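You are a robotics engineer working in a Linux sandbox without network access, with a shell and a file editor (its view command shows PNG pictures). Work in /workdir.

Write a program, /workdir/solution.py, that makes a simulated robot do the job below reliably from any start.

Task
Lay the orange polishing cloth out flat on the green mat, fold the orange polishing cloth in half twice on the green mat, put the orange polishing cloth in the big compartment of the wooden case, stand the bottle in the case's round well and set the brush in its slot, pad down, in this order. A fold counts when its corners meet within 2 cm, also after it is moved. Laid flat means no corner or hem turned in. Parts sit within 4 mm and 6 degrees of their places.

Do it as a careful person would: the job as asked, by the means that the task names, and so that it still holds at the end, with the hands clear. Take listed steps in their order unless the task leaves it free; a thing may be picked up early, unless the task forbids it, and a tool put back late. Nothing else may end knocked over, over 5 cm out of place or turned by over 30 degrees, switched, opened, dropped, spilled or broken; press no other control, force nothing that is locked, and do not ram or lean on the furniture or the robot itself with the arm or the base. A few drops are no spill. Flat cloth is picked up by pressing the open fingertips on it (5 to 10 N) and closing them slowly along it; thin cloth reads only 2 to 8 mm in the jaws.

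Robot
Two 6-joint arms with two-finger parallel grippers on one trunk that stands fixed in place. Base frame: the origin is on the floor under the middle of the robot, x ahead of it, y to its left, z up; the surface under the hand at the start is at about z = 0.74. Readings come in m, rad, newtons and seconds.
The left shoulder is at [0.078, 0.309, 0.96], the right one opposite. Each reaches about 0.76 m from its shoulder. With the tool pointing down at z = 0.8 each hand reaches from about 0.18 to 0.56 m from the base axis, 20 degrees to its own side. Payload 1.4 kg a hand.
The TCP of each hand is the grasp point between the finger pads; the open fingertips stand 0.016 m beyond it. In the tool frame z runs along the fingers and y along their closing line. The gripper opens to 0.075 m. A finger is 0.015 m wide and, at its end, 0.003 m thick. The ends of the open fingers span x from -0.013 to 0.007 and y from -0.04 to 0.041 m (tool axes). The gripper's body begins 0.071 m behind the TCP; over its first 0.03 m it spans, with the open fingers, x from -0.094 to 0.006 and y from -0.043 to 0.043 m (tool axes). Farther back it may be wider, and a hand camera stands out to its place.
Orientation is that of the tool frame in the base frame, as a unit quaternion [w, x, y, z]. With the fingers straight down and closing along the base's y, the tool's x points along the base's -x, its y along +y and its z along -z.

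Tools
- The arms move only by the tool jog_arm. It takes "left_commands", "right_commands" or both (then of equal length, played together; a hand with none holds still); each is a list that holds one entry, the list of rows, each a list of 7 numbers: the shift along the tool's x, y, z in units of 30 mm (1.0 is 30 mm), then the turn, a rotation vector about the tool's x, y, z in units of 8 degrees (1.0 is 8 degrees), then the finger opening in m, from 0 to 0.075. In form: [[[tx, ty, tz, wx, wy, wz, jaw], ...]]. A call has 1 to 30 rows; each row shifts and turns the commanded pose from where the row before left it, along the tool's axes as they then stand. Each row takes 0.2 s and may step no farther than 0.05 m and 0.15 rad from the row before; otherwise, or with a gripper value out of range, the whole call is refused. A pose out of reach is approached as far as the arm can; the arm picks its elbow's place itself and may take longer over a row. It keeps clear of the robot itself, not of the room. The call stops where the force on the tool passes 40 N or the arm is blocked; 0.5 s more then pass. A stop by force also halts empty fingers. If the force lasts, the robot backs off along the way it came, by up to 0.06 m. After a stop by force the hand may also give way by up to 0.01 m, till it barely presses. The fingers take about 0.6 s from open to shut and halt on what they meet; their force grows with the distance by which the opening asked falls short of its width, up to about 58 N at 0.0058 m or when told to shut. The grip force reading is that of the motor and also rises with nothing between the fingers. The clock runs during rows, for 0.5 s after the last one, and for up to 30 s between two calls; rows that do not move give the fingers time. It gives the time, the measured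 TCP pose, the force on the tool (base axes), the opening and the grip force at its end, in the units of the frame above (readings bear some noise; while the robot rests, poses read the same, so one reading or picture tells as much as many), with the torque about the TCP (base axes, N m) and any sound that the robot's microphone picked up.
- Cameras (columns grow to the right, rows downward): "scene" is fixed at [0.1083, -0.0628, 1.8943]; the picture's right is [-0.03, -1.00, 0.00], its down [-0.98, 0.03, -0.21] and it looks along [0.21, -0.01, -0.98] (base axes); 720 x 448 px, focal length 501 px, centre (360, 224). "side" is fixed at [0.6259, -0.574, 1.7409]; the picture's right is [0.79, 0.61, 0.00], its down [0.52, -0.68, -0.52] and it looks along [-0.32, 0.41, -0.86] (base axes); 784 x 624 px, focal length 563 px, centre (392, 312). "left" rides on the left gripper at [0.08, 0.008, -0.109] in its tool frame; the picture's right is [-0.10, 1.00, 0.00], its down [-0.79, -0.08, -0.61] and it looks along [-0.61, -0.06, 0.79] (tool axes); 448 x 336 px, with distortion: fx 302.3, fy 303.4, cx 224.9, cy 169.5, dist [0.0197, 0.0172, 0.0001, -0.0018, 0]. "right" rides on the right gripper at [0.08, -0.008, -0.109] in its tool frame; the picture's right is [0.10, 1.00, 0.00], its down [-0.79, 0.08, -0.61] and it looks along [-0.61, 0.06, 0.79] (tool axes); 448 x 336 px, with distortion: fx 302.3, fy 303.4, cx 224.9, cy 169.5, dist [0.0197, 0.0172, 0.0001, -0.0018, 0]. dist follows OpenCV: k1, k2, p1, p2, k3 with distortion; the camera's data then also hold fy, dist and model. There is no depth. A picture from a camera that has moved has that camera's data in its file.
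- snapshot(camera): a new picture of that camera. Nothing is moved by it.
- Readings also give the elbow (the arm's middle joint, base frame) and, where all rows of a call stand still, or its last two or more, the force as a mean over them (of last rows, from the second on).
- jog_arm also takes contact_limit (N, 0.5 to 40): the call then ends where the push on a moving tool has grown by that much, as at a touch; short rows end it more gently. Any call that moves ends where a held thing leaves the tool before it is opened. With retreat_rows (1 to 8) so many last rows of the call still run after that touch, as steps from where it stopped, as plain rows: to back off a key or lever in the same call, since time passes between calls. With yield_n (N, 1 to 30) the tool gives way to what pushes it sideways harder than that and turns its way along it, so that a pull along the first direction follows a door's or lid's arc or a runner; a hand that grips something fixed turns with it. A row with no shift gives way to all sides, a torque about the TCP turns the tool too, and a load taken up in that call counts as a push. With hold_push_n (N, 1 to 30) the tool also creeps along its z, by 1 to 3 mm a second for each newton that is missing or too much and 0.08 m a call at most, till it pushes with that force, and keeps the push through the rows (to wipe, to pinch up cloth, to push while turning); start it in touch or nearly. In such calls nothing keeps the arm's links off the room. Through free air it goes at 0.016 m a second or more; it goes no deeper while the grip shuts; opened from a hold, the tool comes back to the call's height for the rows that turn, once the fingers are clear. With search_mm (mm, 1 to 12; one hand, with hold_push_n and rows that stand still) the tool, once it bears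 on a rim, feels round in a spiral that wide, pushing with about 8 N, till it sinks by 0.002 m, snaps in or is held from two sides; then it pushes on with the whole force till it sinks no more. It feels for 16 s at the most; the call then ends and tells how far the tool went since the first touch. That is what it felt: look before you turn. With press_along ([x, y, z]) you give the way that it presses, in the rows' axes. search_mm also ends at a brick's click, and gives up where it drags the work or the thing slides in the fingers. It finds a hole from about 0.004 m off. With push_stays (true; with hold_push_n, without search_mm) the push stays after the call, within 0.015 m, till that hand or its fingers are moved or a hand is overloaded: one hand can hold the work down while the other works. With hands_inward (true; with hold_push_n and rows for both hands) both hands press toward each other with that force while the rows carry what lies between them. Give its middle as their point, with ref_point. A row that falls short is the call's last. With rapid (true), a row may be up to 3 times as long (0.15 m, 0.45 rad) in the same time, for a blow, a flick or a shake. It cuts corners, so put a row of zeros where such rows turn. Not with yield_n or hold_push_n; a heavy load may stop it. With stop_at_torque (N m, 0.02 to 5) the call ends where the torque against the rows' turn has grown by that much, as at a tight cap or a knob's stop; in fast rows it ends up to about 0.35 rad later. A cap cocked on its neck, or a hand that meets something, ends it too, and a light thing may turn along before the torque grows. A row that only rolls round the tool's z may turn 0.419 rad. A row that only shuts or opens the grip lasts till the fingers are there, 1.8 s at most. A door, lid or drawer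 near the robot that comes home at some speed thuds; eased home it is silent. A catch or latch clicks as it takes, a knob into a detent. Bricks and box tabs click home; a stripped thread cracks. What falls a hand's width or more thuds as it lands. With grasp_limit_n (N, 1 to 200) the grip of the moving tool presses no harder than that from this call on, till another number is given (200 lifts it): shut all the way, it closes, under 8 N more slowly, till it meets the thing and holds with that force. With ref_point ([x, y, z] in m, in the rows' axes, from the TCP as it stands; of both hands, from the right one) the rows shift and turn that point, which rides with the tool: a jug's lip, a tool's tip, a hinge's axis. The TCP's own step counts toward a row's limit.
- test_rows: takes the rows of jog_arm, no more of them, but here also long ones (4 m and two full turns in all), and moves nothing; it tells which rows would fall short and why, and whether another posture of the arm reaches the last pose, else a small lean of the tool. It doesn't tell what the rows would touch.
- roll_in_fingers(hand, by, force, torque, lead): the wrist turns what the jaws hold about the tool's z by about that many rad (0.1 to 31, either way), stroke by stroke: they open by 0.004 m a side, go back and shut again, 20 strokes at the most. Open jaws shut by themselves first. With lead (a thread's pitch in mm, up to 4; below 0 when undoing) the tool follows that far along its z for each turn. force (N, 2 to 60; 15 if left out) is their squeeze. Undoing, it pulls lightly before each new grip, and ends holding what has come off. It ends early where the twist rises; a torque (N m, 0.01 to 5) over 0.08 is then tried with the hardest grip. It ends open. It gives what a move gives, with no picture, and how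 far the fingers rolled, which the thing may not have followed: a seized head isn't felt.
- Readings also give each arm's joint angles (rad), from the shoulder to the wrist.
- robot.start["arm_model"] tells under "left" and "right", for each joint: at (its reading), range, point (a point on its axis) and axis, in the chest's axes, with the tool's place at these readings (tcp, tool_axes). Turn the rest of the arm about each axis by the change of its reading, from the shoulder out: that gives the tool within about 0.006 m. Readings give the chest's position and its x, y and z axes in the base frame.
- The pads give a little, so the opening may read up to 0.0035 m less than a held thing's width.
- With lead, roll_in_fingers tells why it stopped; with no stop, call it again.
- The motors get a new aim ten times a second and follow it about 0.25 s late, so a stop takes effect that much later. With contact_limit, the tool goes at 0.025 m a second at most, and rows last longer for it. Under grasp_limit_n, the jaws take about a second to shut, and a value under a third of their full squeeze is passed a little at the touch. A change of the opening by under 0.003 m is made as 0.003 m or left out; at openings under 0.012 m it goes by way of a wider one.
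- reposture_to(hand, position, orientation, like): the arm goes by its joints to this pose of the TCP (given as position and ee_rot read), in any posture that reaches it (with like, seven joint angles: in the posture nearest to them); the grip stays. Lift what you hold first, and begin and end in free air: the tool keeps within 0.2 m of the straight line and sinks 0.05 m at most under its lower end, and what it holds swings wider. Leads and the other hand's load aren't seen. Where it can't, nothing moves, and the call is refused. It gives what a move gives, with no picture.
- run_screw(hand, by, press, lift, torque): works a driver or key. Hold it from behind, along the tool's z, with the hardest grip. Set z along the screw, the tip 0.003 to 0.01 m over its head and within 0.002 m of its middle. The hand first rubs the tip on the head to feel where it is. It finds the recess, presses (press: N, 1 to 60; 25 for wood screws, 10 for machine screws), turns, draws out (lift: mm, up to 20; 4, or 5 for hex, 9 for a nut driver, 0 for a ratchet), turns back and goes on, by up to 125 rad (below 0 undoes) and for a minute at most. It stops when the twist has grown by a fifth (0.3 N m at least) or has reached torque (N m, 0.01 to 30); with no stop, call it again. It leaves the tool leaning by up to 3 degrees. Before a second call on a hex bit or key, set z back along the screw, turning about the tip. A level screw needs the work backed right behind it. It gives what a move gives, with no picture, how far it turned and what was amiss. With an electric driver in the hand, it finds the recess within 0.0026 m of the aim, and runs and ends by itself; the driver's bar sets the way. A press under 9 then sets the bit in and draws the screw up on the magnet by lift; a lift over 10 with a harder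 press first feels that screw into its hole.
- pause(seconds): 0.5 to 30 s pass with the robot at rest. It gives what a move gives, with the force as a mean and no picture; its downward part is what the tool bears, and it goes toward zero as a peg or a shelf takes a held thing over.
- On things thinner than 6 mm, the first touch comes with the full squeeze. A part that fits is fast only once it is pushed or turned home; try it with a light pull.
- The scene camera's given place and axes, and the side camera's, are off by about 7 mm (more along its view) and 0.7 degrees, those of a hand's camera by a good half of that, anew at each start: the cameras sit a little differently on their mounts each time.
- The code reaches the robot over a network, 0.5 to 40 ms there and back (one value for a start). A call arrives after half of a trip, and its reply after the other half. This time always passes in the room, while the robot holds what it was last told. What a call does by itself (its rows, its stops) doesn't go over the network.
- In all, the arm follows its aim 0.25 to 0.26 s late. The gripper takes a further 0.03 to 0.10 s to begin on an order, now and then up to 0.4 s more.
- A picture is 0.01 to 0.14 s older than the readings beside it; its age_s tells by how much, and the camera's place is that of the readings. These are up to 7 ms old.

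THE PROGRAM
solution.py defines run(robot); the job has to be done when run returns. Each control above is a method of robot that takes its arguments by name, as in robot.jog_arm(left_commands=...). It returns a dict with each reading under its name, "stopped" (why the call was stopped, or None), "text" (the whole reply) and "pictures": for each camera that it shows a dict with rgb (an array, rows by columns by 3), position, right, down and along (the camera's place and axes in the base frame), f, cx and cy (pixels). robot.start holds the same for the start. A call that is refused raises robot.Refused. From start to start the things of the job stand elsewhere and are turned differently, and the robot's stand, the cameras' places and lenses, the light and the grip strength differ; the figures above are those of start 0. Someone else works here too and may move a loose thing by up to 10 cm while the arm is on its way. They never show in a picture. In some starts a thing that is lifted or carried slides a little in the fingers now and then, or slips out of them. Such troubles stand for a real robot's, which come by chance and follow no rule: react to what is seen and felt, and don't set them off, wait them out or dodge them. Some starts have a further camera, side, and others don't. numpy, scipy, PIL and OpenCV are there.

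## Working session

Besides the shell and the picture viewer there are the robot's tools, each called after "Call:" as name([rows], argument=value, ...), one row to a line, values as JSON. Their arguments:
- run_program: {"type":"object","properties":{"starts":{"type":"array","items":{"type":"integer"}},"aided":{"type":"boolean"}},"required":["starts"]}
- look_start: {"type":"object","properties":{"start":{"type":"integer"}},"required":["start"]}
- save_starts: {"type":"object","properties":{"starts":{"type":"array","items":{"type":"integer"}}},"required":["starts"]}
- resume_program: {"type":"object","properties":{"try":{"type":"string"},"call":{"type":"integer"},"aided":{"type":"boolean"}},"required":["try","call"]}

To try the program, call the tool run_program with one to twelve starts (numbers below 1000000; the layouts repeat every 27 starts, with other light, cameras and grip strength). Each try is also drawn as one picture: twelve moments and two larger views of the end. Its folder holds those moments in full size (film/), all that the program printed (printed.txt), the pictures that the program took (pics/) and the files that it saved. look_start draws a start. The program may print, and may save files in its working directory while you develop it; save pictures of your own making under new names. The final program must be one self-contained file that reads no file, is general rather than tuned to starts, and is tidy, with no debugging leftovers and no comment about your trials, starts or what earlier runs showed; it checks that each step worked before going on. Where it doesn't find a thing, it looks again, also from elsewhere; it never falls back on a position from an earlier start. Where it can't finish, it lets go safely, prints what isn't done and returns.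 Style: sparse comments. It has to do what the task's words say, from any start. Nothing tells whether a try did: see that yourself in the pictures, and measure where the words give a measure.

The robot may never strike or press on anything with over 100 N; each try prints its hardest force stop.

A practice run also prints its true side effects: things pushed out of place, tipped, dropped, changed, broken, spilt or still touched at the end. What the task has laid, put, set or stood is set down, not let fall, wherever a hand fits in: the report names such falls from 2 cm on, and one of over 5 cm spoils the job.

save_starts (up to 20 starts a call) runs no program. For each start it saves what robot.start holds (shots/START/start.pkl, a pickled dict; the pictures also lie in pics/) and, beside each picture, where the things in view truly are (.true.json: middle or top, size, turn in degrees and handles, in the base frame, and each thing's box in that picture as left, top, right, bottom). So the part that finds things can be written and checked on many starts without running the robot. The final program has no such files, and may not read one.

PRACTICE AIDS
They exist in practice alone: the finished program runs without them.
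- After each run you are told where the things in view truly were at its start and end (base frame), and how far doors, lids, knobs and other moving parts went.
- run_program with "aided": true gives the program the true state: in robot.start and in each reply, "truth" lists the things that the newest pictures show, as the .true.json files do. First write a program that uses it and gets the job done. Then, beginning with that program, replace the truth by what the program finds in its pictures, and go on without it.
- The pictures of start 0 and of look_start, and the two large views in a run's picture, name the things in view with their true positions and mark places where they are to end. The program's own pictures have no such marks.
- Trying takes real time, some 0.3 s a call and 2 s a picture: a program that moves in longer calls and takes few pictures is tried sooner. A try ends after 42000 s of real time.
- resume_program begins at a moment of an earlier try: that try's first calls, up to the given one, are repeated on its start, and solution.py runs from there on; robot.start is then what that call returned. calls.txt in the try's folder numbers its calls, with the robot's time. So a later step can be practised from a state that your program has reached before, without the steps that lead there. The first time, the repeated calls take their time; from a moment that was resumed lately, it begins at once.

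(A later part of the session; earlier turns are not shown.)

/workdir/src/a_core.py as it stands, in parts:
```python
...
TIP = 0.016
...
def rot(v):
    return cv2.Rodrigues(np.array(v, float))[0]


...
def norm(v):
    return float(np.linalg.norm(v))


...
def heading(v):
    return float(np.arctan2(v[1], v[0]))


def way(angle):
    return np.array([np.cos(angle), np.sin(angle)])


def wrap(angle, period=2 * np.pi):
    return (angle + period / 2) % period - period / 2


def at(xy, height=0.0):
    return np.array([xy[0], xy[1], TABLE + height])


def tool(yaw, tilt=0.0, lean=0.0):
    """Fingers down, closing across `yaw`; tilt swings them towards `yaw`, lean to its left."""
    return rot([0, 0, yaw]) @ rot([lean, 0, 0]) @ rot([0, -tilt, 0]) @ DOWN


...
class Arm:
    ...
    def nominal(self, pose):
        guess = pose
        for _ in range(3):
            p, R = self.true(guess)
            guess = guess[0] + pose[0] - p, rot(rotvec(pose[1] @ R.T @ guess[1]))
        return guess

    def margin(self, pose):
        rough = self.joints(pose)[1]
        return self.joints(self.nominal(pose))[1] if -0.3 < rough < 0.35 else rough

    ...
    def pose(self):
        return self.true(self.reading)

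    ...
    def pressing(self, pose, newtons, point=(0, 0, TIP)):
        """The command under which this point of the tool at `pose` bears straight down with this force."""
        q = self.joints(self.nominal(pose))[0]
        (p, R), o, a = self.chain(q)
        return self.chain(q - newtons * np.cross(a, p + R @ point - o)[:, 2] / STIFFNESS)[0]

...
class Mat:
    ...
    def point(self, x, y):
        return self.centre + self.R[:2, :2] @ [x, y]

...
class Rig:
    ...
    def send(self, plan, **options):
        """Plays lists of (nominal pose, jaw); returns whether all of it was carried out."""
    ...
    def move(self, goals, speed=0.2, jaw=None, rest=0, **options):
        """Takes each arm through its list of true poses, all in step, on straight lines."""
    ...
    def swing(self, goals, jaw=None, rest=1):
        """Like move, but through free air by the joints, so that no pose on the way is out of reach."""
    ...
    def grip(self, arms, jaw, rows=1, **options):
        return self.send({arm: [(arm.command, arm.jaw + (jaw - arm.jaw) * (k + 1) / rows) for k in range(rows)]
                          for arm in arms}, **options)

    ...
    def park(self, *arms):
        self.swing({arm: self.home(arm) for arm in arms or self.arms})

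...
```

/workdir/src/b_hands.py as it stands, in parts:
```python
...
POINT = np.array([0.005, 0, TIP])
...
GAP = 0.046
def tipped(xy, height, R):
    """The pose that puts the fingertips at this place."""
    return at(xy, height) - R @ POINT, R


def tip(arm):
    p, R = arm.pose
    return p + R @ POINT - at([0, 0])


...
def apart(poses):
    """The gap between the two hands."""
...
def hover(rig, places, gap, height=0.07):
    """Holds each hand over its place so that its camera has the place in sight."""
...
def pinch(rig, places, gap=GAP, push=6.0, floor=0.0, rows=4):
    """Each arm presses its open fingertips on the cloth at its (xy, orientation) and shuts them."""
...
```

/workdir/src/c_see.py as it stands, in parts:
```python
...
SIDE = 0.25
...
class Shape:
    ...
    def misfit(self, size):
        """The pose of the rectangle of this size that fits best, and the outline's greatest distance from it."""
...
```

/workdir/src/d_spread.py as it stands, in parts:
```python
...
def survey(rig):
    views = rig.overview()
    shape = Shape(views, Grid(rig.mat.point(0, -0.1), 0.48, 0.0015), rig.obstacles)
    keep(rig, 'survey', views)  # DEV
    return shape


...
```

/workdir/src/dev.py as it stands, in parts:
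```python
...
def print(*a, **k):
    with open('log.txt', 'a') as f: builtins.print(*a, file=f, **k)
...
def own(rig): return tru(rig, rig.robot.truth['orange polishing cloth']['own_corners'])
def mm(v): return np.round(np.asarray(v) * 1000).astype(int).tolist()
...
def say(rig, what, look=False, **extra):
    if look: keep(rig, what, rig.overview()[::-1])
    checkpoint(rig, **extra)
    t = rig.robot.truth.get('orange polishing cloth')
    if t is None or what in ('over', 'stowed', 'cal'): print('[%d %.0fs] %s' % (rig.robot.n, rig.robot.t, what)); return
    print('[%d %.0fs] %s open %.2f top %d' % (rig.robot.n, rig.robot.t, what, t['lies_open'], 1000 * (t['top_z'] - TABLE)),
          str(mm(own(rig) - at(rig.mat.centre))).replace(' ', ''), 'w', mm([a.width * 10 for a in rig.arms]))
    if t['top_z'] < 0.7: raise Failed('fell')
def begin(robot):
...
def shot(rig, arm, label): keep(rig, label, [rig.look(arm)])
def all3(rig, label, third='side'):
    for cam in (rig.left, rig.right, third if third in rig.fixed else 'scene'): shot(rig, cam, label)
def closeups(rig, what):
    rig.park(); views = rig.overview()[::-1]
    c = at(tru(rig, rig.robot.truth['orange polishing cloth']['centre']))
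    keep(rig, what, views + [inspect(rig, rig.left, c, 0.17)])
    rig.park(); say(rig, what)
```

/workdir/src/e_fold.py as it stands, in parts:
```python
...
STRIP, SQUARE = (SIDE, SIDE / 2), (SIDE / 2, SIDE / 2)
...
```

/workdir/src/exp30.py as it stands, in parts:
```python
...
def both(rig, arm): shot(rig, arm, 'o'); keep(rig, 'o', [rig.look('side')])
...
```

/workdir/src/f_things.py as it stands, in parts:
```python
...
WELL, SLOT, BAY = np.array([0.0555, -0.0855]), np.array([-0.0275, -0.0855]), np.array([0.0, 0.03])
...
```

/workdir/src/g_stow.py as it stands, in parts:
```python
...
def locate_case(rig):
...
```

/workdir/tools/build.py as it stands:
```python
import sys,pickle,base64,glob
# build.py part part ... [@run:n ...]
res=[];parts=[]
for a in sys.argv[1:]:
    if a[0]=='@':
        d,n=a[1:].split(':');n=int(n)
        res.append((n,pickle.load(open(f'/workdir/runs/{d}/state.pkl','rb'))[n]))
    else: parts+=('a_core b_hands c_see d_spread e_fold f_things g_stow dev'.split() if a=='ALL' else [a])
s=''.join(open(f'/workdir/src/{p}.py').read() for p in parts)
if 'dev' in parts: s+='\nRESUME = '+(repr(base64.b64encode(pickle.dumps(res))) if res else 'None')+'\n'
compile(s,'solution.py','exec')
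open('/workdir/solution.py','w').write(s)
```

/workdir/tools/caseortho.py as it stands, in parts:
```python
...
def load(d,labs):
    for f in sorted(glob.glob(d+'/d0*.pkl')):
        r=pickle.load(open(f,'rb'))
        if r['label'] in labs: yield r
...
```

Call:
resume_program(try="054_start17", call=140, aided=true)

```text
start 17: the program ran to its end; ended at 253 s after 24 calls; force stops 0; side effects: care cloth is still touched; picture: runs/055_start17/film.png
truly, at the start (base frame, m): orange polishing cloth middle [0.537, -0.404, 0.756], its own corners [[0.508, -0.298, 0.741], [0.546, -0.376, 0.741], [0.597, -0.468, 0.741], [0.564, -0.379, 0.741]], 28% lying open; green mat top [0.525, -0.055, 0.74], turned -90.0 degrees; big compartment of the wooden case top [0.485, 0.298, 0.75], turned -90.0 degrees; cleaner bottle middle [0.471, 0.549, 0.789], turned 42.0 degrees; record brush middle [0.449, 0.432, 0.76], turned -81.0 degrees; cleaning job tray middle [0.485, 0.31, 0.747], turned -90.0 degrees; wooden case middle [0.485, 0.268, 0.758], turned -90.0 degrees
truly, at the end (base frame, m): orange polishing cloth middle [0.518, -0.095, 0.777], its own corners [[0.462, -0.04, 0.746], [0.464, -0.043, 0.741], [0.587, -0.041, 0.741], [0.583, -0.044, 0.743]], 26% lying open; green mat top [0.525, -0.055, 0.74], turned -90.0 degrees; big compartment of the wooden case top [0.485, 0.298, 0.75], turned -90.0 degrees; cleaner bottle middle [0.471, 0.549, 0.789], turned 42.0 degrees; record brush middle [0.449, 0.432, 0.76], turned -81.0 degrees; wooden case middle [0.485, 0.268, 0.758], turned -90.0 degrees; cleaning job tray middle [0.485, 0.31, 0.747], turned -90.0 degrees
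truly, parts that move: channel one fader slides from 0 (shut) to 70 (open) mm: 0 at the start, 0 to 0 on the way, 0 at the end; channel two fader slides from 0 (shut) to 70 (open) mm: 8 at the start, 8 to 8 on the way, 8 at the end; channel three fader slides from 0 (shut) to 70 (open) mm: 4 at the start, 4 to 4 on the way, 4 at the end; channel four fader slides from 0 (shut) to 70 (open) mm: 0 at the start, 0 to 0 on the way, 0 at the end
```

```bash
cd /workdir && d=$(ls -d runs/* | tail -1); echo $d; cut -c1-170 $d/log.txt; CROP=0 python3 tools/raw.py $d f 3 420 1 13
```

```text
runs/055_start17
mat [ 0.529 -0.052] centre [-6, -28] -0.01730089488743356 4
margins 0.3153323167007798 0.08405129240155702
True
[148 244s] pinched open 0.47 top 23 [[-127,20,13],[-126,18,1],[120,16,1],[115,13,6]] w [196, 21]
[156 250s] h 0.040 open 0.42 top 54 [[-116,18,12],[-115,15,1],[108,15,1],[103,12,5]] w [596, 21]
[160 251s] h 0.065 open 0.34 top 79 [[-97,15,10],[-96,12,1],[84,16,1],[80,12,4]] w [596, 21]
[164 252s] h 0.090 open 0.26 top 102 [[-63,15,6],[-61,12,1],[62,14,1],[58,11,3]] w [596, 21]
```

View /workdir/view/t.png

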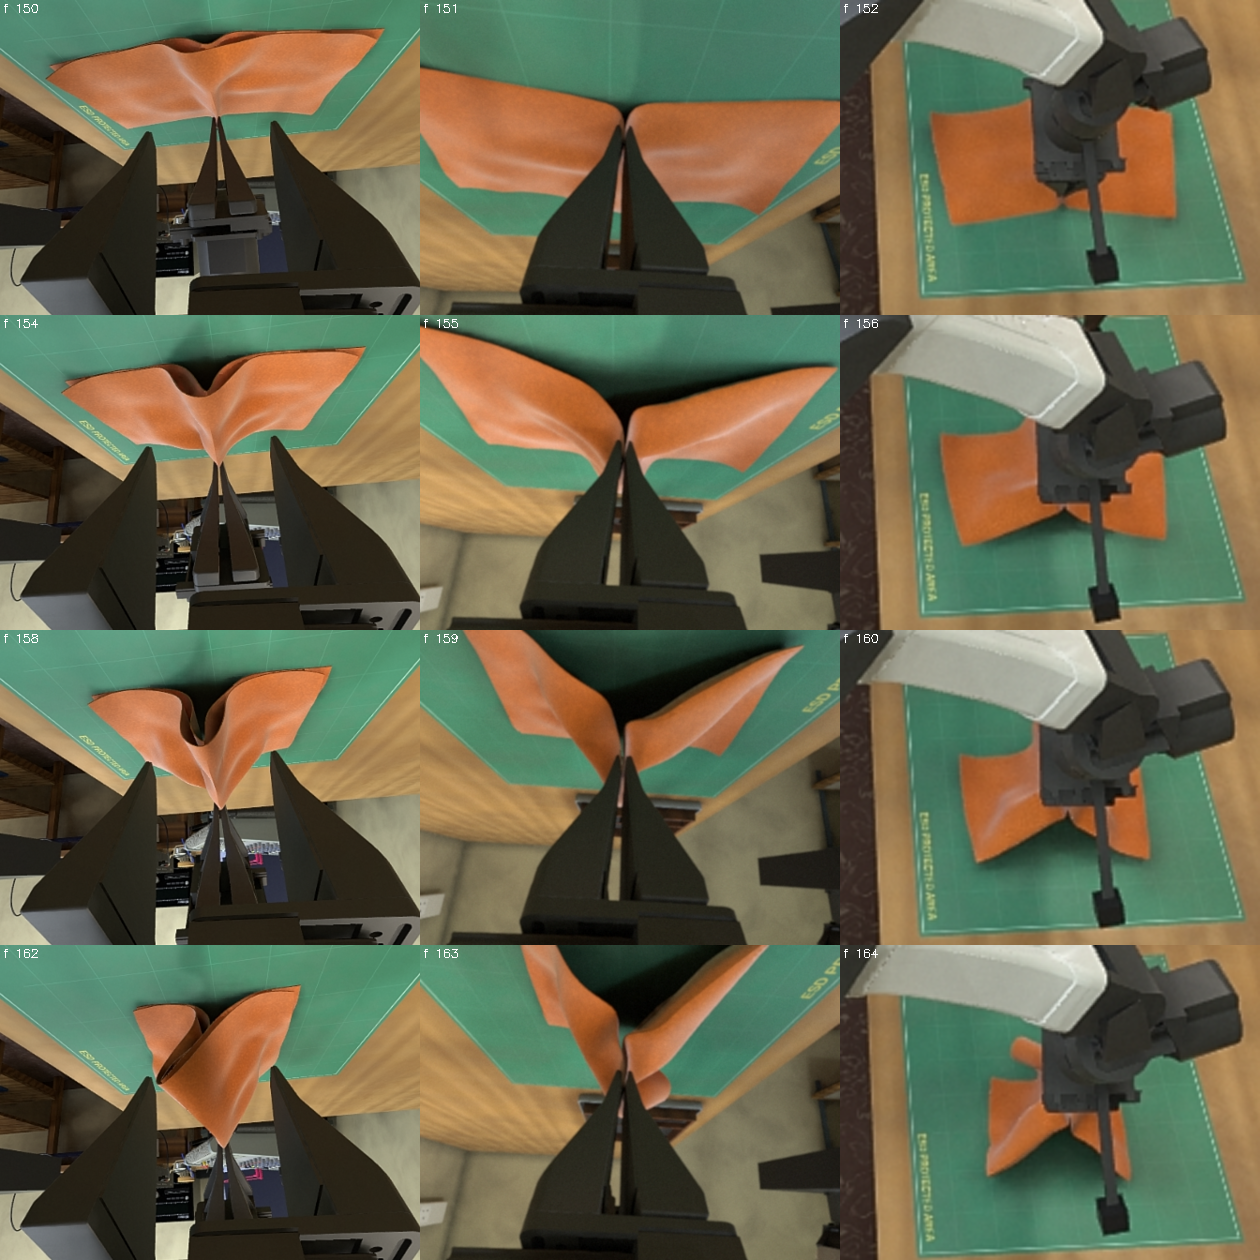

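```bash
cd /workdir && cat > src/exp35.py <<'EOF'
def main(robot):
    global LIMIT
    LIMIT = 3000
    rig = begin(robot)
    L, R_ = rig.left, rig.right
    centre, yaw, xy = (rig.extra[k] for k in ('centre', 'yaw', 'xy'))
    left, ahead = way(yaw + np.pi / 2), way(yaw)
    RL, RR = tool(yaw - np.pi / 2, 0.62), tool(yaw + np.pi / 2, 0.62)
    spot = xy + 0.09 * left
    for d in (0.055, 0.07, 0.09):
        print(d, 'apart', mm(apart({R_: R_.aim, L: tipped(xy + d * left, 0.032, RL)})), L.margin(tipped(xy + d * left, 0.032, RL)))
    rig.move({L: [tipped(spot + 0.035 * left, 0.05, RL), tipped(spot, 0.03, RL)]}, speed=0.1, jaw=0.06, rest=1)
    all3(rig, 'f')
    rig.grip([L], 0, 6)
    L.holding = 0.0007
    all3(rig, 'f'); say(rig, 'both')
    span = norm(tip(L) - tip(R_))
    print('span', mm(span))
    def go(path, **o):
        rig.move({L: [tipped(c + span / 2 * left, h, RL) for c, h in path], R_: [tipped(c - span / 2 * left, h, RR) for c, h in path]}, **o)
    mid = xy + 0.045 * left
    go([(mid, 0.08), (mid, 0.135)], speed=0.1, rest=2)
    all3(rig, 'f'); say(rig, 'hang')
    crease = mid - 0.13 * ahead
    arc = (0.165, 0.135), (0.15, 0.105), (0.11, 0.09), (0.06, 0.06), (0.025, 0.03), (0, 0.012)
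    go([(crease + s * ahead, h) for s, h in arc], speed=0.1, rest=1)
    all3(rig, 'f'); say(rig, 'down')
    for arm in rig.arms: arm.holding = 0.0
    rig.grip(rig.arms, 0.024, 2)
    say(rig, 'open')
    go([(crease - s * ahead, h) for s, h in ((0.035, 0.014), (0.045, 0.07))], speed=0.08)
    all3(rig, 'f')
    rig.move({L: tipped(crease + 0.1 * left, 0.12, RL), R_: tipped(crease - 0.1 * left, 0.12, RR)})
    closeups(rig, 'TWICE')
EOF
python3 tools/build.py ALL exp35 @055_start17:160 && python3 - <<'EOF'
import pickle
s=pickle.load(open('/workdir/runs/055_start17/state.pkl','rb'));print(s.keys())
EOF
tail -22 runs/055_start17/calls.txt | cut -c1-80
```

```text
dict_keys([148, 156, 160, 164])
143 236.5 s jog_arm
144 236.6 s snapshot
145 237.9 s jog_arm
146 239.5 s jog_arm
147 243.2 s jog_arm
148 244.4 s jog_arm
149 248.3 s jog_arm
150 248.4 s snapshot
151 248.4 s snapshot
152 248.5 s snapshot
153 249.8 s jog_arm
154 249.9 s snapshot
155 249.9 s snapshot
156 250.0 s snapshot
157 251.2 s jog_arm
158 251.2 s snapshot
159 251.2 s snapshot
160 251.3 s snapshot
161 252.5 s jog_arm
162 252.5 s snapshot
163 252.6 s snapshot
164 252.6 s snapshot
```

Call:
resume_program(try="055_start17", call=160, aided=true)

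```text
start 17: the program ran to its end; ended at 279 s after 28 calls; force stops 0; side effects: none; picture: runs/056_start17/film.png
truly, at the start (base frame, m): orange polishing cloth middle [0.537, -0.404, 0.756], its own corners [[0.508, -0.298, 0.741], [0.546, -0.376, 0.741], [0.597, -0.468, 0.741], [0.564, -0.379, 0.741]], 28% lying open; green mat top [0.525, -0.055, 0.74], turned -90.0 degrees; big compartment of the wooden case top [0.485, 0.298, 0.75], turned -90.0 degrees; cleaner bottle middle [0.471, 0.549, 0.789], turned 42.0 degrees; record brush middle [0.449, 0.432, 0.76], turned -81.0 degrees; cleaning job tray middle [0.485, 0.31, 0.747], turned -90.0 degrees; wooden case middle [0.485, 0.268, 0.758], turned -90.0 degrees
truly, at the end (base frame, m): orange polishing cloth middle [0.545, -0.071, 0.756], its own corners [[0.495, -0.021, 0.746], [0.528, -0.043, 0.741], [0.53, -0.031, 0.741], [0.538, -0.029, 0.74]], 25% lying open; green mat top [0.525, -0.055, 0.74], turned -90.0 degrees; big compartment of the wooden case top [0.485, 0.298, 0.75], turned -90.0 degrees; cleaner bottle middle [0.471, 0.549, 0.789], turned 42.0 degrees; record brush middle [0.449, 0.432, 0.76], turned -81.0 degrees; cleaning job tray middle [0.485, 0.31, 0.747], turned -90.0 degrees; wooden case middle [0.485, 0.268, 0.758], turned -90.0 degrees; channel one fader middle [0.484, -0.698, 0.789], slid to 0.0 (shut 0.0, open 0.07); channel two fader middle [0.481, -0.728, 0.789], slid to 0.008 (shut 0.0, open 0.07); channel three fader middle [0.466, -0.755, 0.789], slid to 0.004 (shut 0.0, open 0.07); channel four fader middle [0.451, -0.781, 0.789], slid to 0.0 (shut 0.0, open 0.07)
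truly, parts that move: channel one fader slides from 0 (shut) to 70 (open) mm: 0 at the start, 0 to 0 on the way, 0 at the end; channel two fader slides from 0 (shut) to 70 (open) mm: 8 at the start, 8 to 8 on the way, 8 at the end; channel three fader slides from 0 (shut) to 70 (open) mm: 4 at the start, 4 to 4 on the way, 4 at the end; channel four fader slides from 0 (shut) to 70 (open) mm: 0 at the start, 0 to 0 on the way, 0 at the end
```

```bash
cd /workdir && d=$(ls -d runs/* | tail -1); echo $d; cut -c1-170 $d/log.txt; CROP=0 python3 tools/raw.py $d f,TWICE 6 270
```

```text
runs/056_start17
0.055 apart 3 0.07715678780185264
0.07 apart 18 0.1217558977190683
0.09 apart 37 0.1679985022694117
[168 257s] both open 0.30 top 79 [[-77,27,10],[-76,24,1],[65,23,1],[63,18,2]] w [32, 21]
span 98
[172 259s] hang open 0.13 top 169 [[-16,18,43],[-2,6,39],[6,19,40],[11,13,51]] w [32, 21]
   ! 173 left hand out of reach, approached as far as the arm can: row 1 (row 1: the arm can't take that pose from this posture; short by 0.007 m and 0.0 rad)
[176 260s] down open 0.13 top 169 [[-18,18,43],[-1,11,39],[9,23,39],[20,16,51]] w [32, 21]
[177 262s] open open 0.25 top 50 [[-30,34,6],[3,12,1],[5,24,1],[13,26,0]] w [242, 239]
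[188 279s] TWICE open 0.25 top 50 [[-30,34,6],[3,12,1],[5,24,1],[13,26,0]] w [242, 239]
```

View /workdir/view/t.png

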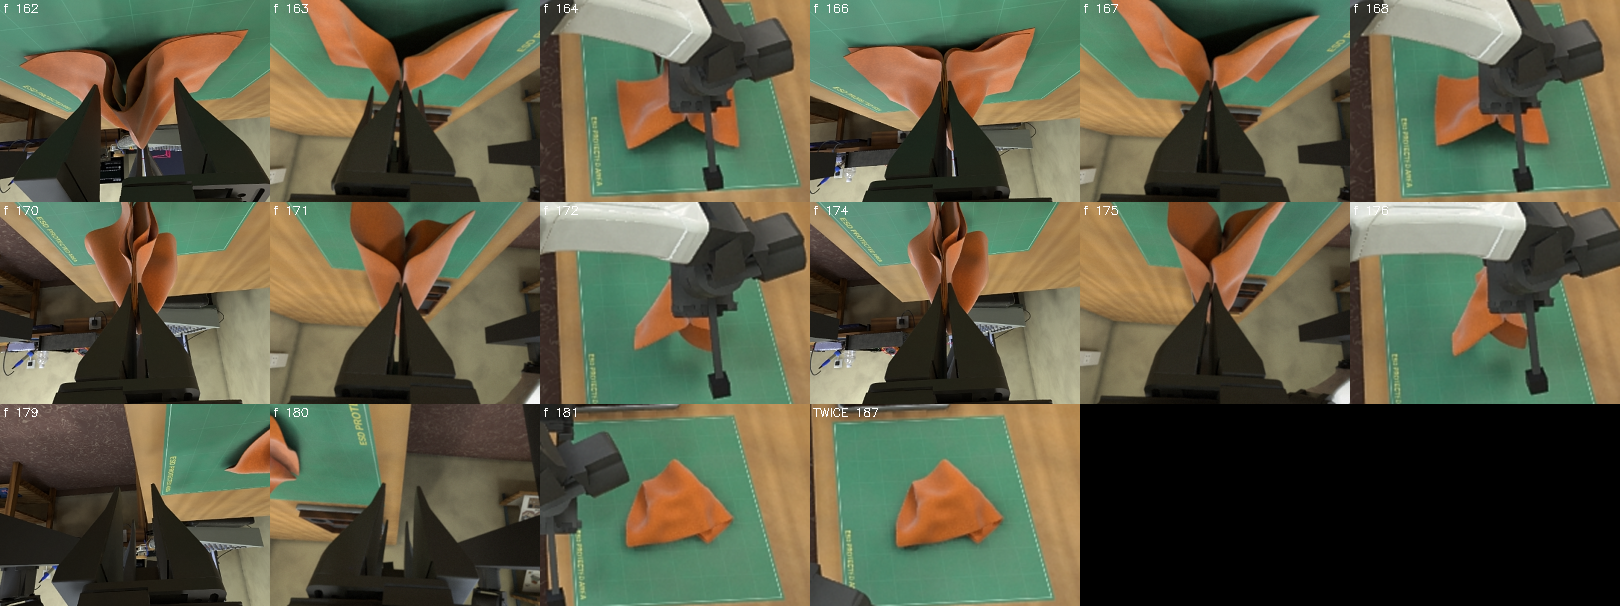

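```bash
cd /workdir && cat > src/exp36.py <<'EOF'
def main(robot):
    global LIMIT
    LIMIT = 3000
    rig = begin(robot)
    L, R_ = rig.left, rig.right
    mid = (tip(L) + tip(R_))[:2] / 2
    yaw = 0.0
    left, ahead = way(yaw + np.pi / 2), way(yaw)
    span = 0.092
    def go(path, **o):
        ok = rig.move({a: [tipped(c + a.sign * span / 2 * left, h, rot([0, -lean, 0]) @ tool(yaw - a.sign * np.pi / 2, 0.62)) for c, h, lean in path] for a in rig.arms}, **o)
        print('   ok', ok, mm(apart({a: a.aim for a in rig.arms})))
    crease = mid - 0.125 * ahead
    arc = (0.15, 0.13, 0.3), (0.145, 0.1, 0.3), (0.10, 0.085, 0.3), (0.055, 0.055, 0.3)
    go([(crease + s * ahead, h, l) for s, h, l in arc], speed=0.1, rest=1)
    all3(rig, 'f'); say(rig, 'half')
    arc = (0.022, 0.03, 0.3), (0, 0.012, 0.3)
    go([(crease + s * ahead, h, l) for s, h, l in arc], speed=0.1, rest=1)
    all3(rig, 'f'); say(rig, 'down')
    for arm in rig.arms: arm.holding = 0.0
    rig.grip(rig.arms, 0.024, 2)
    all3(rig, 'f'); say(rig, 'open')
    go([(crease - s * ahead, h, 0.3) for s, h in ((0.035, 0.016), (0.045, 0.07))], speed=0.08)
    all3(rig, 'f')
    span = 0.2
    go([(crease, 0.12, 0)])
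    closeups(rig, 'TWICE')
EOF
python3 tools/build.py ALL exp36 @056_start17:172
```

```text
(no output)
```

Call:
resume_program(try="056_start17", call=172, aided=true)

```text
start 17: the program ran to its end; ended at 281 s after 23 calls; force stops 0; side effects: none; picture: runs/057_start17/film.png
truly, at the start (base frame, m): orange polishing cloth middle [0.537, -0.404, 0.756], its own corners [[0.508, -0.298, 0.741], [0.546, -0.376, 0.741], [0.597, -0.468, 0.741], [0.564, -0.379, 0.741]], 28% lying open; green mat top [0.525, -0.055, 0.74], turned -90.0 degrees; big compartment of the wooden case top [0.485, 0.298, 0.75], turned -90.0 degrees; cleaner bottle middle [0.471, 0.549, 0.789], turned 42.0 degrees; record brush middle [0.449, 0.432, 0.76], turned -81.0 degrees; cleaning job tray middle [0.485, 0.31, 0.747], turned -90.0 degrees; wooden case middle [0.485, 0.268, 0.758], turned -90.0 degrees
truly, at the end (base frame, m): orange polishing cloth middle [0.422, -0.084, 0.746], its own corners [[0.475, -0.033, 0.741], [0.484, -0.047, 0.741], [0.477, -0.015, 0.741], [0.475, -0.025, 0.743]], 25% lying open; green mat top [0.525, -0.055, 0.74], turned -90.0 degrees; big compartment of the wooden case top [0.485, 0.298, 0.75], turned -90.0 degrees; cleaner bottle middle [0.471, 0.549, 0.789], turned 42.0 degrees; record brush middle [0.449, 0.432, 0.76], turned -81.0 degrees; cleaning job tray middle [0.485, 0.31, 0.747], turned -90.0 degrees; wooden case middle [0.485, 0.268, 0.758], turned -90.0 degrees; channel one fader middle [0.484, -0.698, 0.789], slid to 0.0 (shut 0.0, open 0.07); channel two fader middle [0.481, -0.728, 0.789], slid to 0.008 (shut 0.0, open 0.07); channel three fader middle [0.466, -0.755, 0.789], slid to 0.004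 (shut 0.0, open 0.07); channel four fader middle [0.451, -0.781, 0.789], slid to 0.0 (shut 0.0, open 0.07)
truly, parts that move: channel one fader slides from 0 (shut) to 70 (open) mm: 0 at the start, 0 to 0 on the way, 0 at the end; channel two fader slides from 0 (shut) to 70 (open) mm: 8 at the start, 8 to 8 on the way, 8 at the end; channel three fader slides from 0 (shut) to 70 (open) mm: 4 at the start, 4 to 4 on the way, 4 at the end; channel four fader slides from 0 (shut) to 70 (open) mm: 0 at the start, 0 to 0 on the way, 0 at the end
```

```bash
cd /workdir && d=$(ls -d runs/* | tail -1); echo $d; cut -c1-170 $d/log.txt; CROP=0 python3 tools/raw.py $d f,TWICE 6 270; cp view/t.png view/u.png; python3 tools/cl.py TWICE 330 $d; python3 -c "
import cv2,numpy as np
a,b=cv2.imread('view/u.png'),cv2.imread('view/t.png');b=np.pad(b,((0,0),(0,max(0,a.shape[1]-b.shape[1])),(0,0)))[:,:a.shape[1]];cv2.imwrite('view/t.png',np.vstack([a[:404],b]))"
```

```text
runs/057_start17
   ok True 35
[176 262s] half open 0.18 top 84 [[-18,15,1],[-6,1,1],[-10,28,1],[-13,17,3]] w [32, 21]
   ok True 35
[180 264s] down open 0.21 top 50 [[-52,22,1],[-43,11,1],[-56,41,1],[-57,30,6]] w [32, 21]
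[184 266s] open open 0.22 top 45 [[-50,22,1],[-41,10,1],[-52,41,1],[-53,31,3]] w [242, 239]
   ok True 35
   ok True 143
[195 281s] TWICE open 0.25 top 23 [[-50,22,1],[-41,8,1],[-48,40,1],[-50,30,3]] w [242, 239]
```

View /workdir/view/t.png

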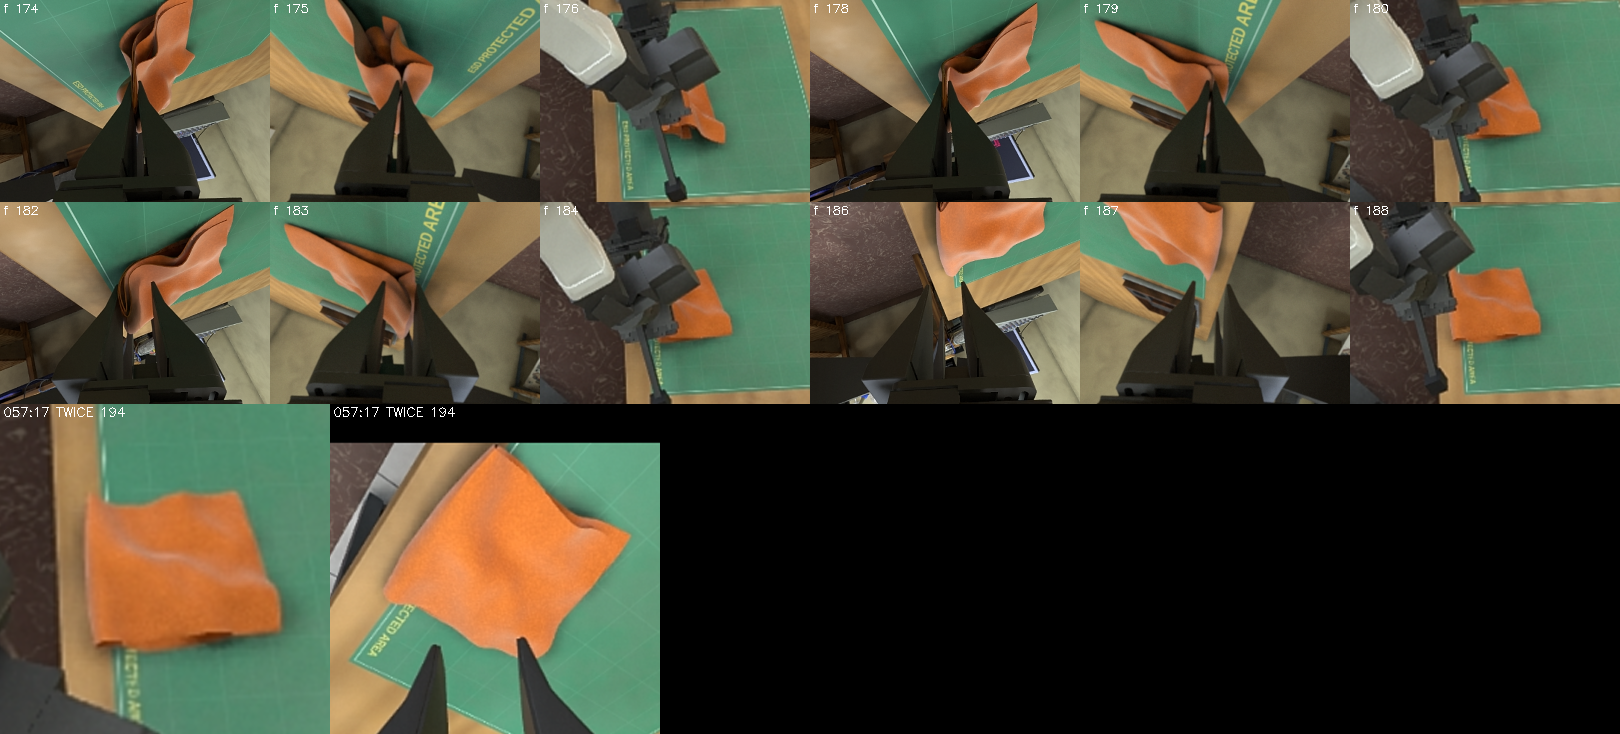

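```bash
cd /workdir && cat > src/exp37.py <<'EOF'
def fold2(rig, shape, lift=0.06, slope=0.26, pull=0.002, spread=0.0, arc=((0.17, 0.125), (0.165, 0.10), (0.11, 0.09), (0.06, 0.06), (0.025, 0.03), (0, 0.012)), lean=0.3):
    L, R_ = rig.left, rig.right
    centre, yaw, m = shape.misfit(STRIP)
    left, ahead = way(yaw + np.pi / 2), way(yaw)
    xy = centre - left * (SIDE / 4 - 0.008)
    R = tool(yaw + np.pi / 2, 0.6)
    hover(rig, {R_: (xy, R)}, GAP)
    pinch(rig, {R_: (xy, R)}, GAP, 7.0, rows=8)
    rig.move({R_: tipped(xy, lift, tool(yaw + np.pi / 2, 0.45))}, speed=0.08)
    spot, RL = xy + 0.09 * left, tool(yaw - np.pi / 2, 0.84)
    rig.swing({L: tipped(spot + 0.04 * left, 0.09, RL)}, jaw=0.06)
    rig.move({L: [tipped(spot + 0.02 * left, 0.045, RL), tipped(spot, 0.028, RL)]}, speed=0.1, rest=1)
    all3(rig, 'f'); say(rig, 'ridge')
    rig.grip([L], 0, 6)
    L.holding = 0.0007
    all3(rig, 'f'); say(rig, 'both')
    mid = (tip(L) + tip(R_)) / 2
    hold = {a: (a.pose[0] + a.pose[1] @ POINT - at(mid, mid[2]) + a.sign * pull / 2 * np.r_[left, 0], a.pose[1]) for a in rig.arms}
    def go(path, wide=0.0, **o):
        goals = {a: [] for a in rig.arms}
        for c, h, ln in path:
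            T = rot(-ln * np.r_[left, 0]) @ rot(slope * np.r_[ahead, 0])
            for a, (d, R) in hold.items():
                p = at(c, h) + T @ d + a.sign * wide * np.r_[left, 0]
                R = T @ rot(a.sign * spread * np.r_[ahead, 0]) @ R
                goals[a].append((p - R @ POINT, R))
        ok = rig.move(goals, **o)
        print('   ok', ok, mm(apart({a: a.aim for a in rig.arms})), mm([tip(a)[2] for a in rig.arms]), np.round([min(a.margin(p) for p in goals[a]) for a in rig.arms], 2))
    mid = mid[:2]
    go([(mid, 0.065, 0), (mid, 0.125, lean)], speed=0.1, rest=2)
    all3(rig, 'f'); say(rig, 'hang')
    crease = mid - 0.125 * ahead
    go([(crease + s * ahead, h, lean) for s, h in arc[:-2]], speed=0.1, rest=1)
    all3(rig, 'f'); say(rig, 'half')
    go([(crease + s * ahead, h, lean) for s, h in arc[-2:]], speed=0.1, rest=1)
    all3(rig, 'f'); say(rig, 'down')
    for arm in rig.arms: arm.holding = 0.0
    rig.grip(rig.arms, 0.024, 2)
    go([(crease - s * ahead, h, lean) for s, h in ((0.035, 0.018), (0.045, 0.07))], speed=0.08)
    go([(crease, 0.12, 0)], 0.06)
    closeups(rig, 'TWICE')
    c = own(rig); print('   SPREAD', mm(np.linalg.norm(c[:, None] - c, axis=2).max()))
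def main(robot):
    global LIMIT
    LIMIT = 3000
    rig = begin(robot)
    fold2(rig, survey(rig))
EOF
cat > tools/both.sh <<'EOF'
#!/bin/bash
# both.sh labels closeLabel [rows]: log, hand pictures and the close-up of the newest run
cd /workdir; d=$(ls -d runs/* | tail -1); echo $d; cut -c1-170 $d/log.txt
CROP=0 python3 tools/raw.py $d $1 6 260; cp view/t.png view/u.png; python3 tools/cl.py $2 300 $d
python3 -c "
import cv2,numpy as np
a,b=cv2.imread('view/u.png'),cv2.imread('view/t.png');b=np.pad(b,((0,0),(0,max(0,a.shape[1]-b.shape[1])),(0,0)))[:,:a.shape[1]];cv2.imwrite('view/t.png',np.vstack([a,b]))"
EOF
chmod +x tools/both.sh; python3 tools/build.py ALL exp37 @054_start17:140
```

```text
(no output)
```

Call:
resume_program(try="054_start17", call=140, aided=true)

```text
start 17: the program ran to its end; ended at 277 s after 38 calls; force stops 0; side effects: none; picture: runs/058_start17/film.png
truly, at the start (base frame, m): orange polishing cloth middle [0.537, -0.404, 0.756], its own corners [[0.508, -0.298, 0.741], [0.546, -0.376, 0.741], [0.597, -0.468, 0.741], [0.564, -0.379, 0.741]], 28% lying open; green mat top [0.525, -0.055, 0.74], turned -90.0 degrees; big compartment of the wooden case top [0.485, 0.298, 0.75], turned -90.0 degrees; cleaner bottle middle [0.471, 0.549, 0.789], turned 42.0 degrees; record brush middle [0.449, 0.432, 0.76], turned -81.0 degrees; cleaning job tray middle [0.485, 0.31, 0.747], turned -90.0 degrees; wooden case middle [0.485, 0.268, 0.758], turned -90.0 degrees
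truly, at the end (base frame, m): orange polishing cloth middle [0.443, -0.083, 0.743], its own corners [[0.499, -0.028, 0.741], [0.506, -0.032, 0.742], [0.507, -0.023, 0.742], [0.501, -0.026, 0.746]], 27% lying open; green mat top [0.525, -0.055, 0.74], turned -90.0 degrees; big compartment of the wooden case top [0.485, 0.298, 0.75], turned -90.0 degrees; cleaner bottle middle [0.471, 0.549, 0.789], turned 42.0 degrees; record brush middle [0.449, 0.432, 0.76], turned -81.0 degrees; cleaning job tray middle [0.485, 0.31, 0.747], turned -90.0 degrees; wooden case middle [0.485, 0.268, 0.758], turned -90.0 degrees; channel one fader middle [0.484, -0.698, 0.789], slid to 0.0 (shut 0.0, open 0.07); channel two fader middle [0.481, -0.728, 0.789], slid to 0.008 (shut 0.0, open 0.07); channel three fader middle [0.466, -0.755, 0.789], slid to 0.004 (shut 0.0, open 0.07); channel four fader middle [0.451, -0.781, 0.789], slid to 0.0 (shut 0.0, open 0.07)
truly, parts that move: channel one fader slides from 0 (shut) to 70 (open) mm: 0 at the start, 0 to 0 on the way, 0 at the end; channel two fader slides from 0 (shut) to 70 (open) mm: 8 at the start, 8 to 8 on the way, 8 at the end; channel three fader slides from 0 (shut) to 70 (open) mm: 4 at the start, 4 to 4 on the way, 4 at the end; channel four fader slides from 0 (shut) to 70 (open) mm: 0 at the start, 0 to 0 on the way, 0 at the end
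```

```bash
/workdir/tools/both.sh f TWICE
```

```text
runs/058_start17
[153 250s] ridge open 0.40 top 68 [[-108,13,12],[-108,10,1],[104,7,1],[98,4,5]] w [596, 21]
[157 253s] both open 0.36 top 68 [[-102,15,13],[-102,12,1],[81,19,1],[81,13,3]] w [30, 21]
   ok True 47 [123, 122] [0.12 0.35]
[161 255s] hang open 0.09 top 139 [[-18,25,15],[1,20,11],[6,24,8],[20,23,21]] w [30, 21]
   ok True 47 [56, 56] [0.17 0.36]
[165 258s] half open 0.21 top 72 [[-19,22,1],[17,21,1],[21,34,1],[16,31,3]] w [30, 21]
   ok True 47 [16, 13] [0.54 0.64]
[169 260s] down open 0.24 top 32 [[-26,27,1],[-20,23,2],[-19,32,2],[-25,29,6]] w [30, 21]
   ok True 47 [67, 67] [0.63 0.5 ]
   ok True 167 [122, 118] [0.47 0.57]
[178 276s] TWICE open 0.27 top 15 [[-26,27,1],[-19,23,2],[-18,32,2],[-24,29,6]] w [239, 239]
   SPREAD 9
```

View /workdir/view/t.png

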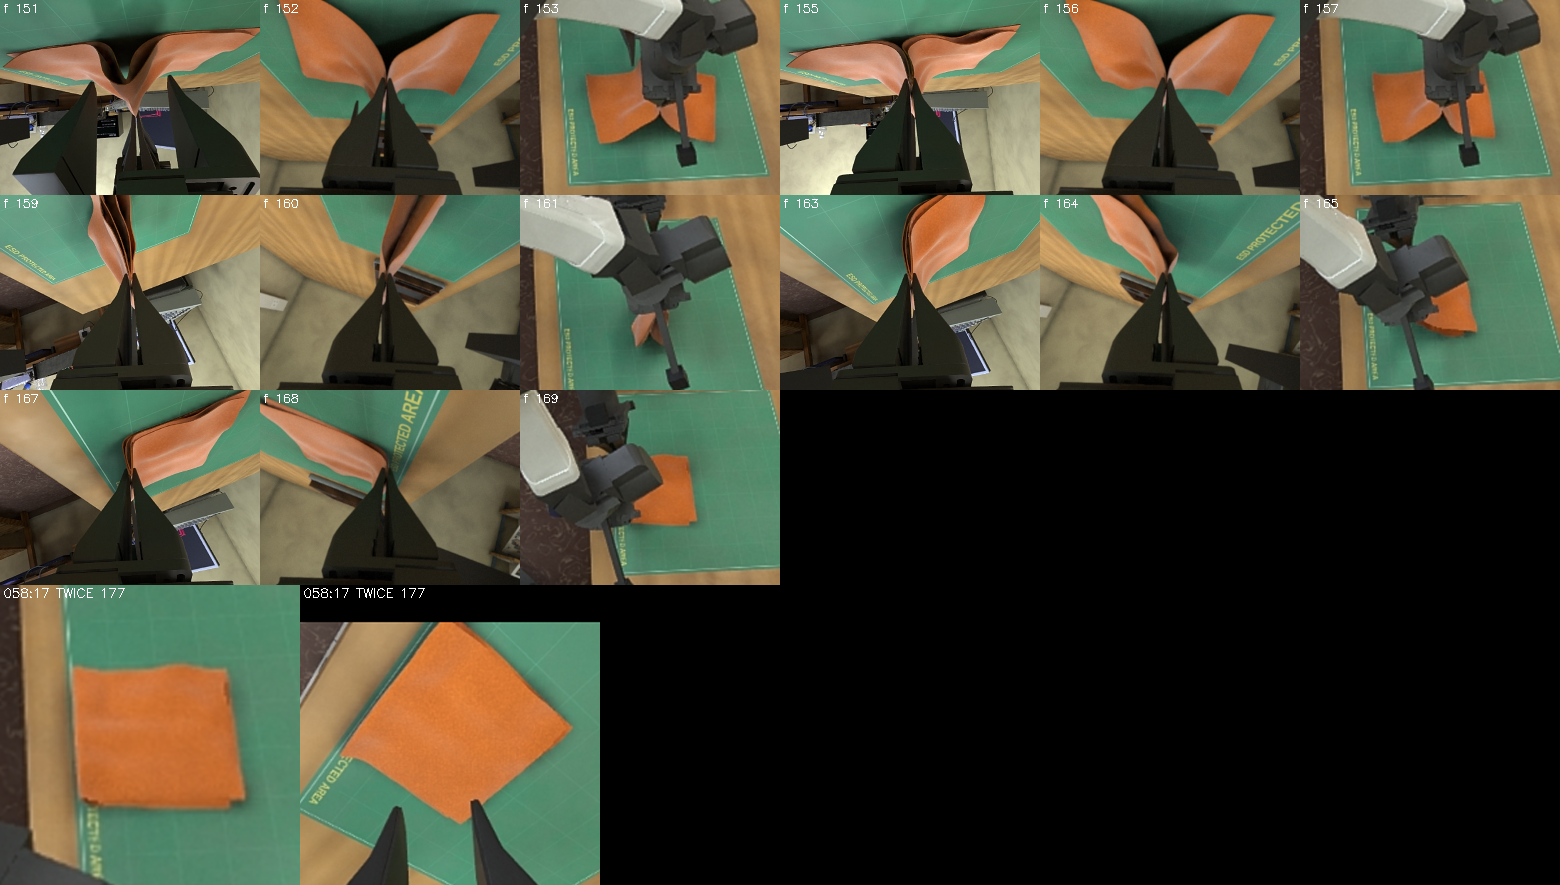

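```bash
cd /workdir && sed -n 1,60p src/g_stow.py && sed -n '1,9p;94,107p' src/f_things.py && grep -n "def point" -A3 src/f_things.py
```

```text
# ---------------------------------------------------------------- stowing the bottle and the brush

def inspect(rig, arm, point, height=0.15):
    """A picture from the hand, taken as steeply over the point as the arm can."""
    for tilt in np.arange(-0.1, 1.0, 0.05):
        R = tool(arm.bearing(point), tilt)
        sight, p = R @ unit([-0.42, 0, 1]), point - R @ arm.lens
        pose = p + sight * (TABLE + height - (p + R @ POINT)[2]) / sight[2], R
        if arm.margin(pose) > 0.1 and clear(rig, pose):
            break
    rig.swing({arm: pose})
    return rig.look(arm)


def vantages(rig):
    """Ever new sets of pictures: from the fixed cameras, then from the hand at several places."""
    for spot in (None, None, (0, 0.3), (0, 0.5), (0.15, 0.55), (0.15, 0.3), None):
        if spot is None:
            rig.park()
            yield rig.overview() + [rig.look(rig.left)]
        else:
            yield [inspect(rig, rig.left, at(rig.mat.point(*spot)), 0.22)]


def locate_case(rig):
    for views in vantages(rig):
        rig.case = find_case(rig, views)
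        if rig.case:
            rig.obstacles = [(rig.case.point(TRAY_CENTRE), np.abs(rig.case.R[:2, :2]) @ TRAY_HALF, 0.035)]
            return views
    raise Failed("the case is not to be seen")


def locate(rig, kind):
    """The thing as the hand's camera shows it from close by."""
    find = find_bottle if kind is Bottle else find_brush
    for views in chain([locate_case(rig)], vantages(rig)):
        found = sorted((t for view in views for t in find(rig, view)), key=lambda t: -t.score - t.faintest)
        for thing in found[:2]:
            tell(rig, 'coarse', thing)  # DEV
            view = inspect(rig, rig.left, thing.p + thing.R[:, 2] * 0.03)
            thing.fit(view, 0.006, 0.06)
            tell(rig, 'close', thing, view)  # DEV
            if thing.shows(view) or thing.fit(view, 0.005, 0.1, 0.005, 0.12).shows(view):
                return thing
    raise Failed("the %s is not to be seen" % kind.name)


def settle(rig, arm, pose, within, **options):
    """Goes to the pose and makes up for what the soft joints leave."""
    if not rig.move({arm: pose}, rest=1, **options):
        return False
    for _ in range(4):
        (p, R), miss = arm.aim, pose[0] - arm.pose[0]
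        if norm(miss * [1, 1, 0.4]) < within or norm(miss) > 0.008:
            break
        rig.move({arm: (p + 0.8 * miss, R)}, rest=1)
    print('     settle', _, np.round((pose[0] - arm.pose[0]) * 1000, 1))  # DEV


# ---------------------------------------------------------------- seeing the case, the bottle and the brush

TRAY, FLOOR, FRAME, RIM = 0.005, 0.010, 0.0205, 0.031
WELL, SLOT, BAY = np.array([0.0555, -0.0855]), np.array([-0.0275, -0.0855]), np.array([0.0, 0.03])
TRAY_CENTRE, TRAY_HALF = np.array([0.0, 0.042]), np.array([0.0975, 0.1675])


class Case(Thing):
    spacing = 0.004

    def contrast(self, step):
        return np.maximum(step @ [-0.6, -0.3, -0.7], 0)

    def edges(self, eye):
        bay, floor = (segments(frame((0.083, 0.083), z, BAY)) for z in (RIM, FLOOR))
        top, foot = (segments(frame((0.091, 0.121), z)) for z in (RIM, TRAY))
        small = frame((0.083, 0.0275), RIM, (0, WELL[1])), frame((0.049, 0.016), FRAME, SLOT), circle(0.0177, RIM, WELL)
        return np.vstack([bay, turned_to(floor, eye, 1), turned_to(top, eye, 1), turned_to(foot, eye, -1),
                          *map(segments, small)])


44:    def point(self, xy):
45-        return (self.p + self.R[:, :2] @ xy)[:2]
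46-
47-    def local(self, xy):
```

```bash
cd /workdir && cat > src/exp38.py <<'EOF'
def wedge(xy, ahead, lean, gap, height=0.0, inner=False):
    """Left hand closing along `ahead`; its lower (or upper) fingertip at xy."""
    R = rot(-lean * np.r_[way(ahead + np.pi / 2), 0]) @ tool(ahead - np.pi / 2)
    toe = np.array([-0.003, (gap / 2 if not inner else -gap / 2), TIP])
    if (R @ toe - R @ [-0.003, 0, TIP]) @ np.r_[way(ahead), 0] * (1 if inner else -1) < 0: toe[1] *= -1
    return (at(xy, height) - R @ toe, R), toe
def grip_a(rig, edge, ahead, g0=0.05, stack=0.006, push=5):
    L, d = rig.left, way(ahead)
    inner = edge + (g0 - 0.008) * d
    def pose(g, h=0.0):
        lean = np.arcsin(min(stack / (g + 0.003), 0.55))
        return wedge(inner, ahead, lean, g, min(stack, np.sin(lean) * (g + 0.003)) + h, True)
    def row(g, f):
        p, toe = pose(g)
        return L.pressing(p, f, toe), g
    rig.swing({L: pose(g0, 0.05)[0]}, jaw=g0)
    rig.move({L: pose(g0, 0.006)[0]}, speed=0.1)
    rig.send({L: [row(g0, f) for f in (0, push / 2, push, push)]})
    all3(rig, 'f')
    rig.send({L: [row(g, push) for g in np.arange(g0 - 0.004, 0.024, -0.004)]})
    all3(rig, 'f'); say(rig, 'mid')
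    rig.send({L: [row(g, push) for g in np.arange(0.022, 0.011, -0.004)] + [(row(0.006, push)[0], 0)] * 2})
    all3(rig, 'f'); say(rig, 'shut')
def grip_b(rig, edge, ahead, lean=0.75, gap=0.04, depth=0.025):
    L, R_, d = rig.left, rig.right, way(ahead)
    spot = edge + 0.085 * d - 0.02 * way(ahead + np.pi / 2)
    R = tool(ahead + np.pi / 2, 0.6)
    rig.swing({R_: tipped(spot, 0.06, R)}, jaw=0)
    rig.move({R_: tipped(spot, 0.012, R)}, speed=0.1)
    rig.send({R_: [(R_.pressing(tipped(spot, 0.006, R), 4), 0)] * 2})
    print('   apart', mm(apart({R_: R_.aim, L: wedge(edge + depth * d, ahead, lean, gap)[0]})))
    rig.swing({L: wedge(edge - 0.015 * d, ahead, lean, gap, 0.06)[0]}, jaw=gap)
    rig.move({L: [wedge(edge - 0.012 * d, ahead, lean, gap, h)[0] for h in (0.012, 0.002)]}, speed=0.1, rest=1)
    all3(rig, 'f')
    rig.move({L: wedge(edge + depth * d, ahead, lean, gap, 0.001)[0]}, speed=0.04, rest=1)
    all3(rig, 'f'); say(rig, 'mid')
    rig.send({L: [(L.nominal(wedge(edge + depth * d, ahead, lean, g, 0.002)[0]), g) for g in np.arange(gap - 0.006, 0.011, -0.006)]})
    rig.grip([L], 0)
    all3(rig, 'f'); say(rig, 'shut')
    rig.move({R_: tipped(spot - 0.02 * way(ahead + np.pi / 2), 0.06, R)}, speed=0.1)
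def lay_in(rig, ahead):
    L, case = rig.left, rig.case
    yaw = wrap(heading(case.R[:, 0]), np.pi)
    def pose(xy, h, lean, yaw=yaw): return tipped(xy, h, rot(-lean * np.r_[way(yaw + np.pi / 2), 0]) @ tool(yaw - np.pi / 2))
    t = tip(L)[:2]
    rig.move({L: [pose(t, 0.03, 0.5, ahead), pose(t + 0.05 * way(ahead), 0.135, 0.4, ahead)]}, speed=0.1, rest=2)
    all3(rig, 'f'); say(rig, 'hang')
    rig.park(rig.right)
    P = lambda x: case.point(BAY + [x, 0])
    rig.move({L: [pose(t + 0.05 * way(ahead), 0.16, 0.5), pose(P(0.11), 0.16, 0.7), pose(P(0.11), 0.115, 0.7)]}, speed=0.15, rest=2)
    say(rig, 'over'); shot(rig, L, 'f'); shot(rig, 'side', 'f')
    rig.move({L: [pose(P(x), h, l) for x, h, l in ((0.065, 0.105, 0.55), (0.015, 0.072, 0.4), (-0.02, 0.042, 0.3), (-0.043, 0.024, 0.3))]}, speed=0.1, rest=1)
    say(rig, 'down'); shot(rig, L, 'f'); shot(rig, 'side', 'f')
    rig.grip([L], 0.018, 2)
    shot(rig, L, 'f')
    rig.move({L: [pose(P(x), h, 0.3) for x, h in ((-0.055, 0.026), (-0.075, 0.045), (-0.075, 0.1))]}, speed=0.08)
    shot(rig, L, 'f')
    closeups(rig, 'PACKED')
    c = own(rig); print('   SPREAD', mm(np.linalg.norm(c[:, None] - c, axis=2).max()), 'in bay', mm(c[:, :2] - P(0)))
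def main(robot):
    global LIMIT
    LIMIT = 3000
    rig = begin(robot)
    locate_case(rig)
    shape = survey(rig)
    centre, yaw, m = shape.misfit(SQUARE)
    edge = centre + way(yaw) * np.percentile((shape.ring - centre) @ way(yaw), 10)
    print('   square', mm(centre - rig.mat.centre), yaw, mm(m), mm(edge - rig.mat.centre))
    rig.swing({rig.right: tipped(edge - 0.1 * way(yaw + np.pi / 2), 0.05, tool(yaw + np.pi / 2, 0.5))})
    GRIP(rig, edge, yaw)
    lay_in(rig, yaw)
GRIP = grip_a
EOF
python3 tools/build.py ALL exp38 @058_start17:178
```

```text
(no output)
```

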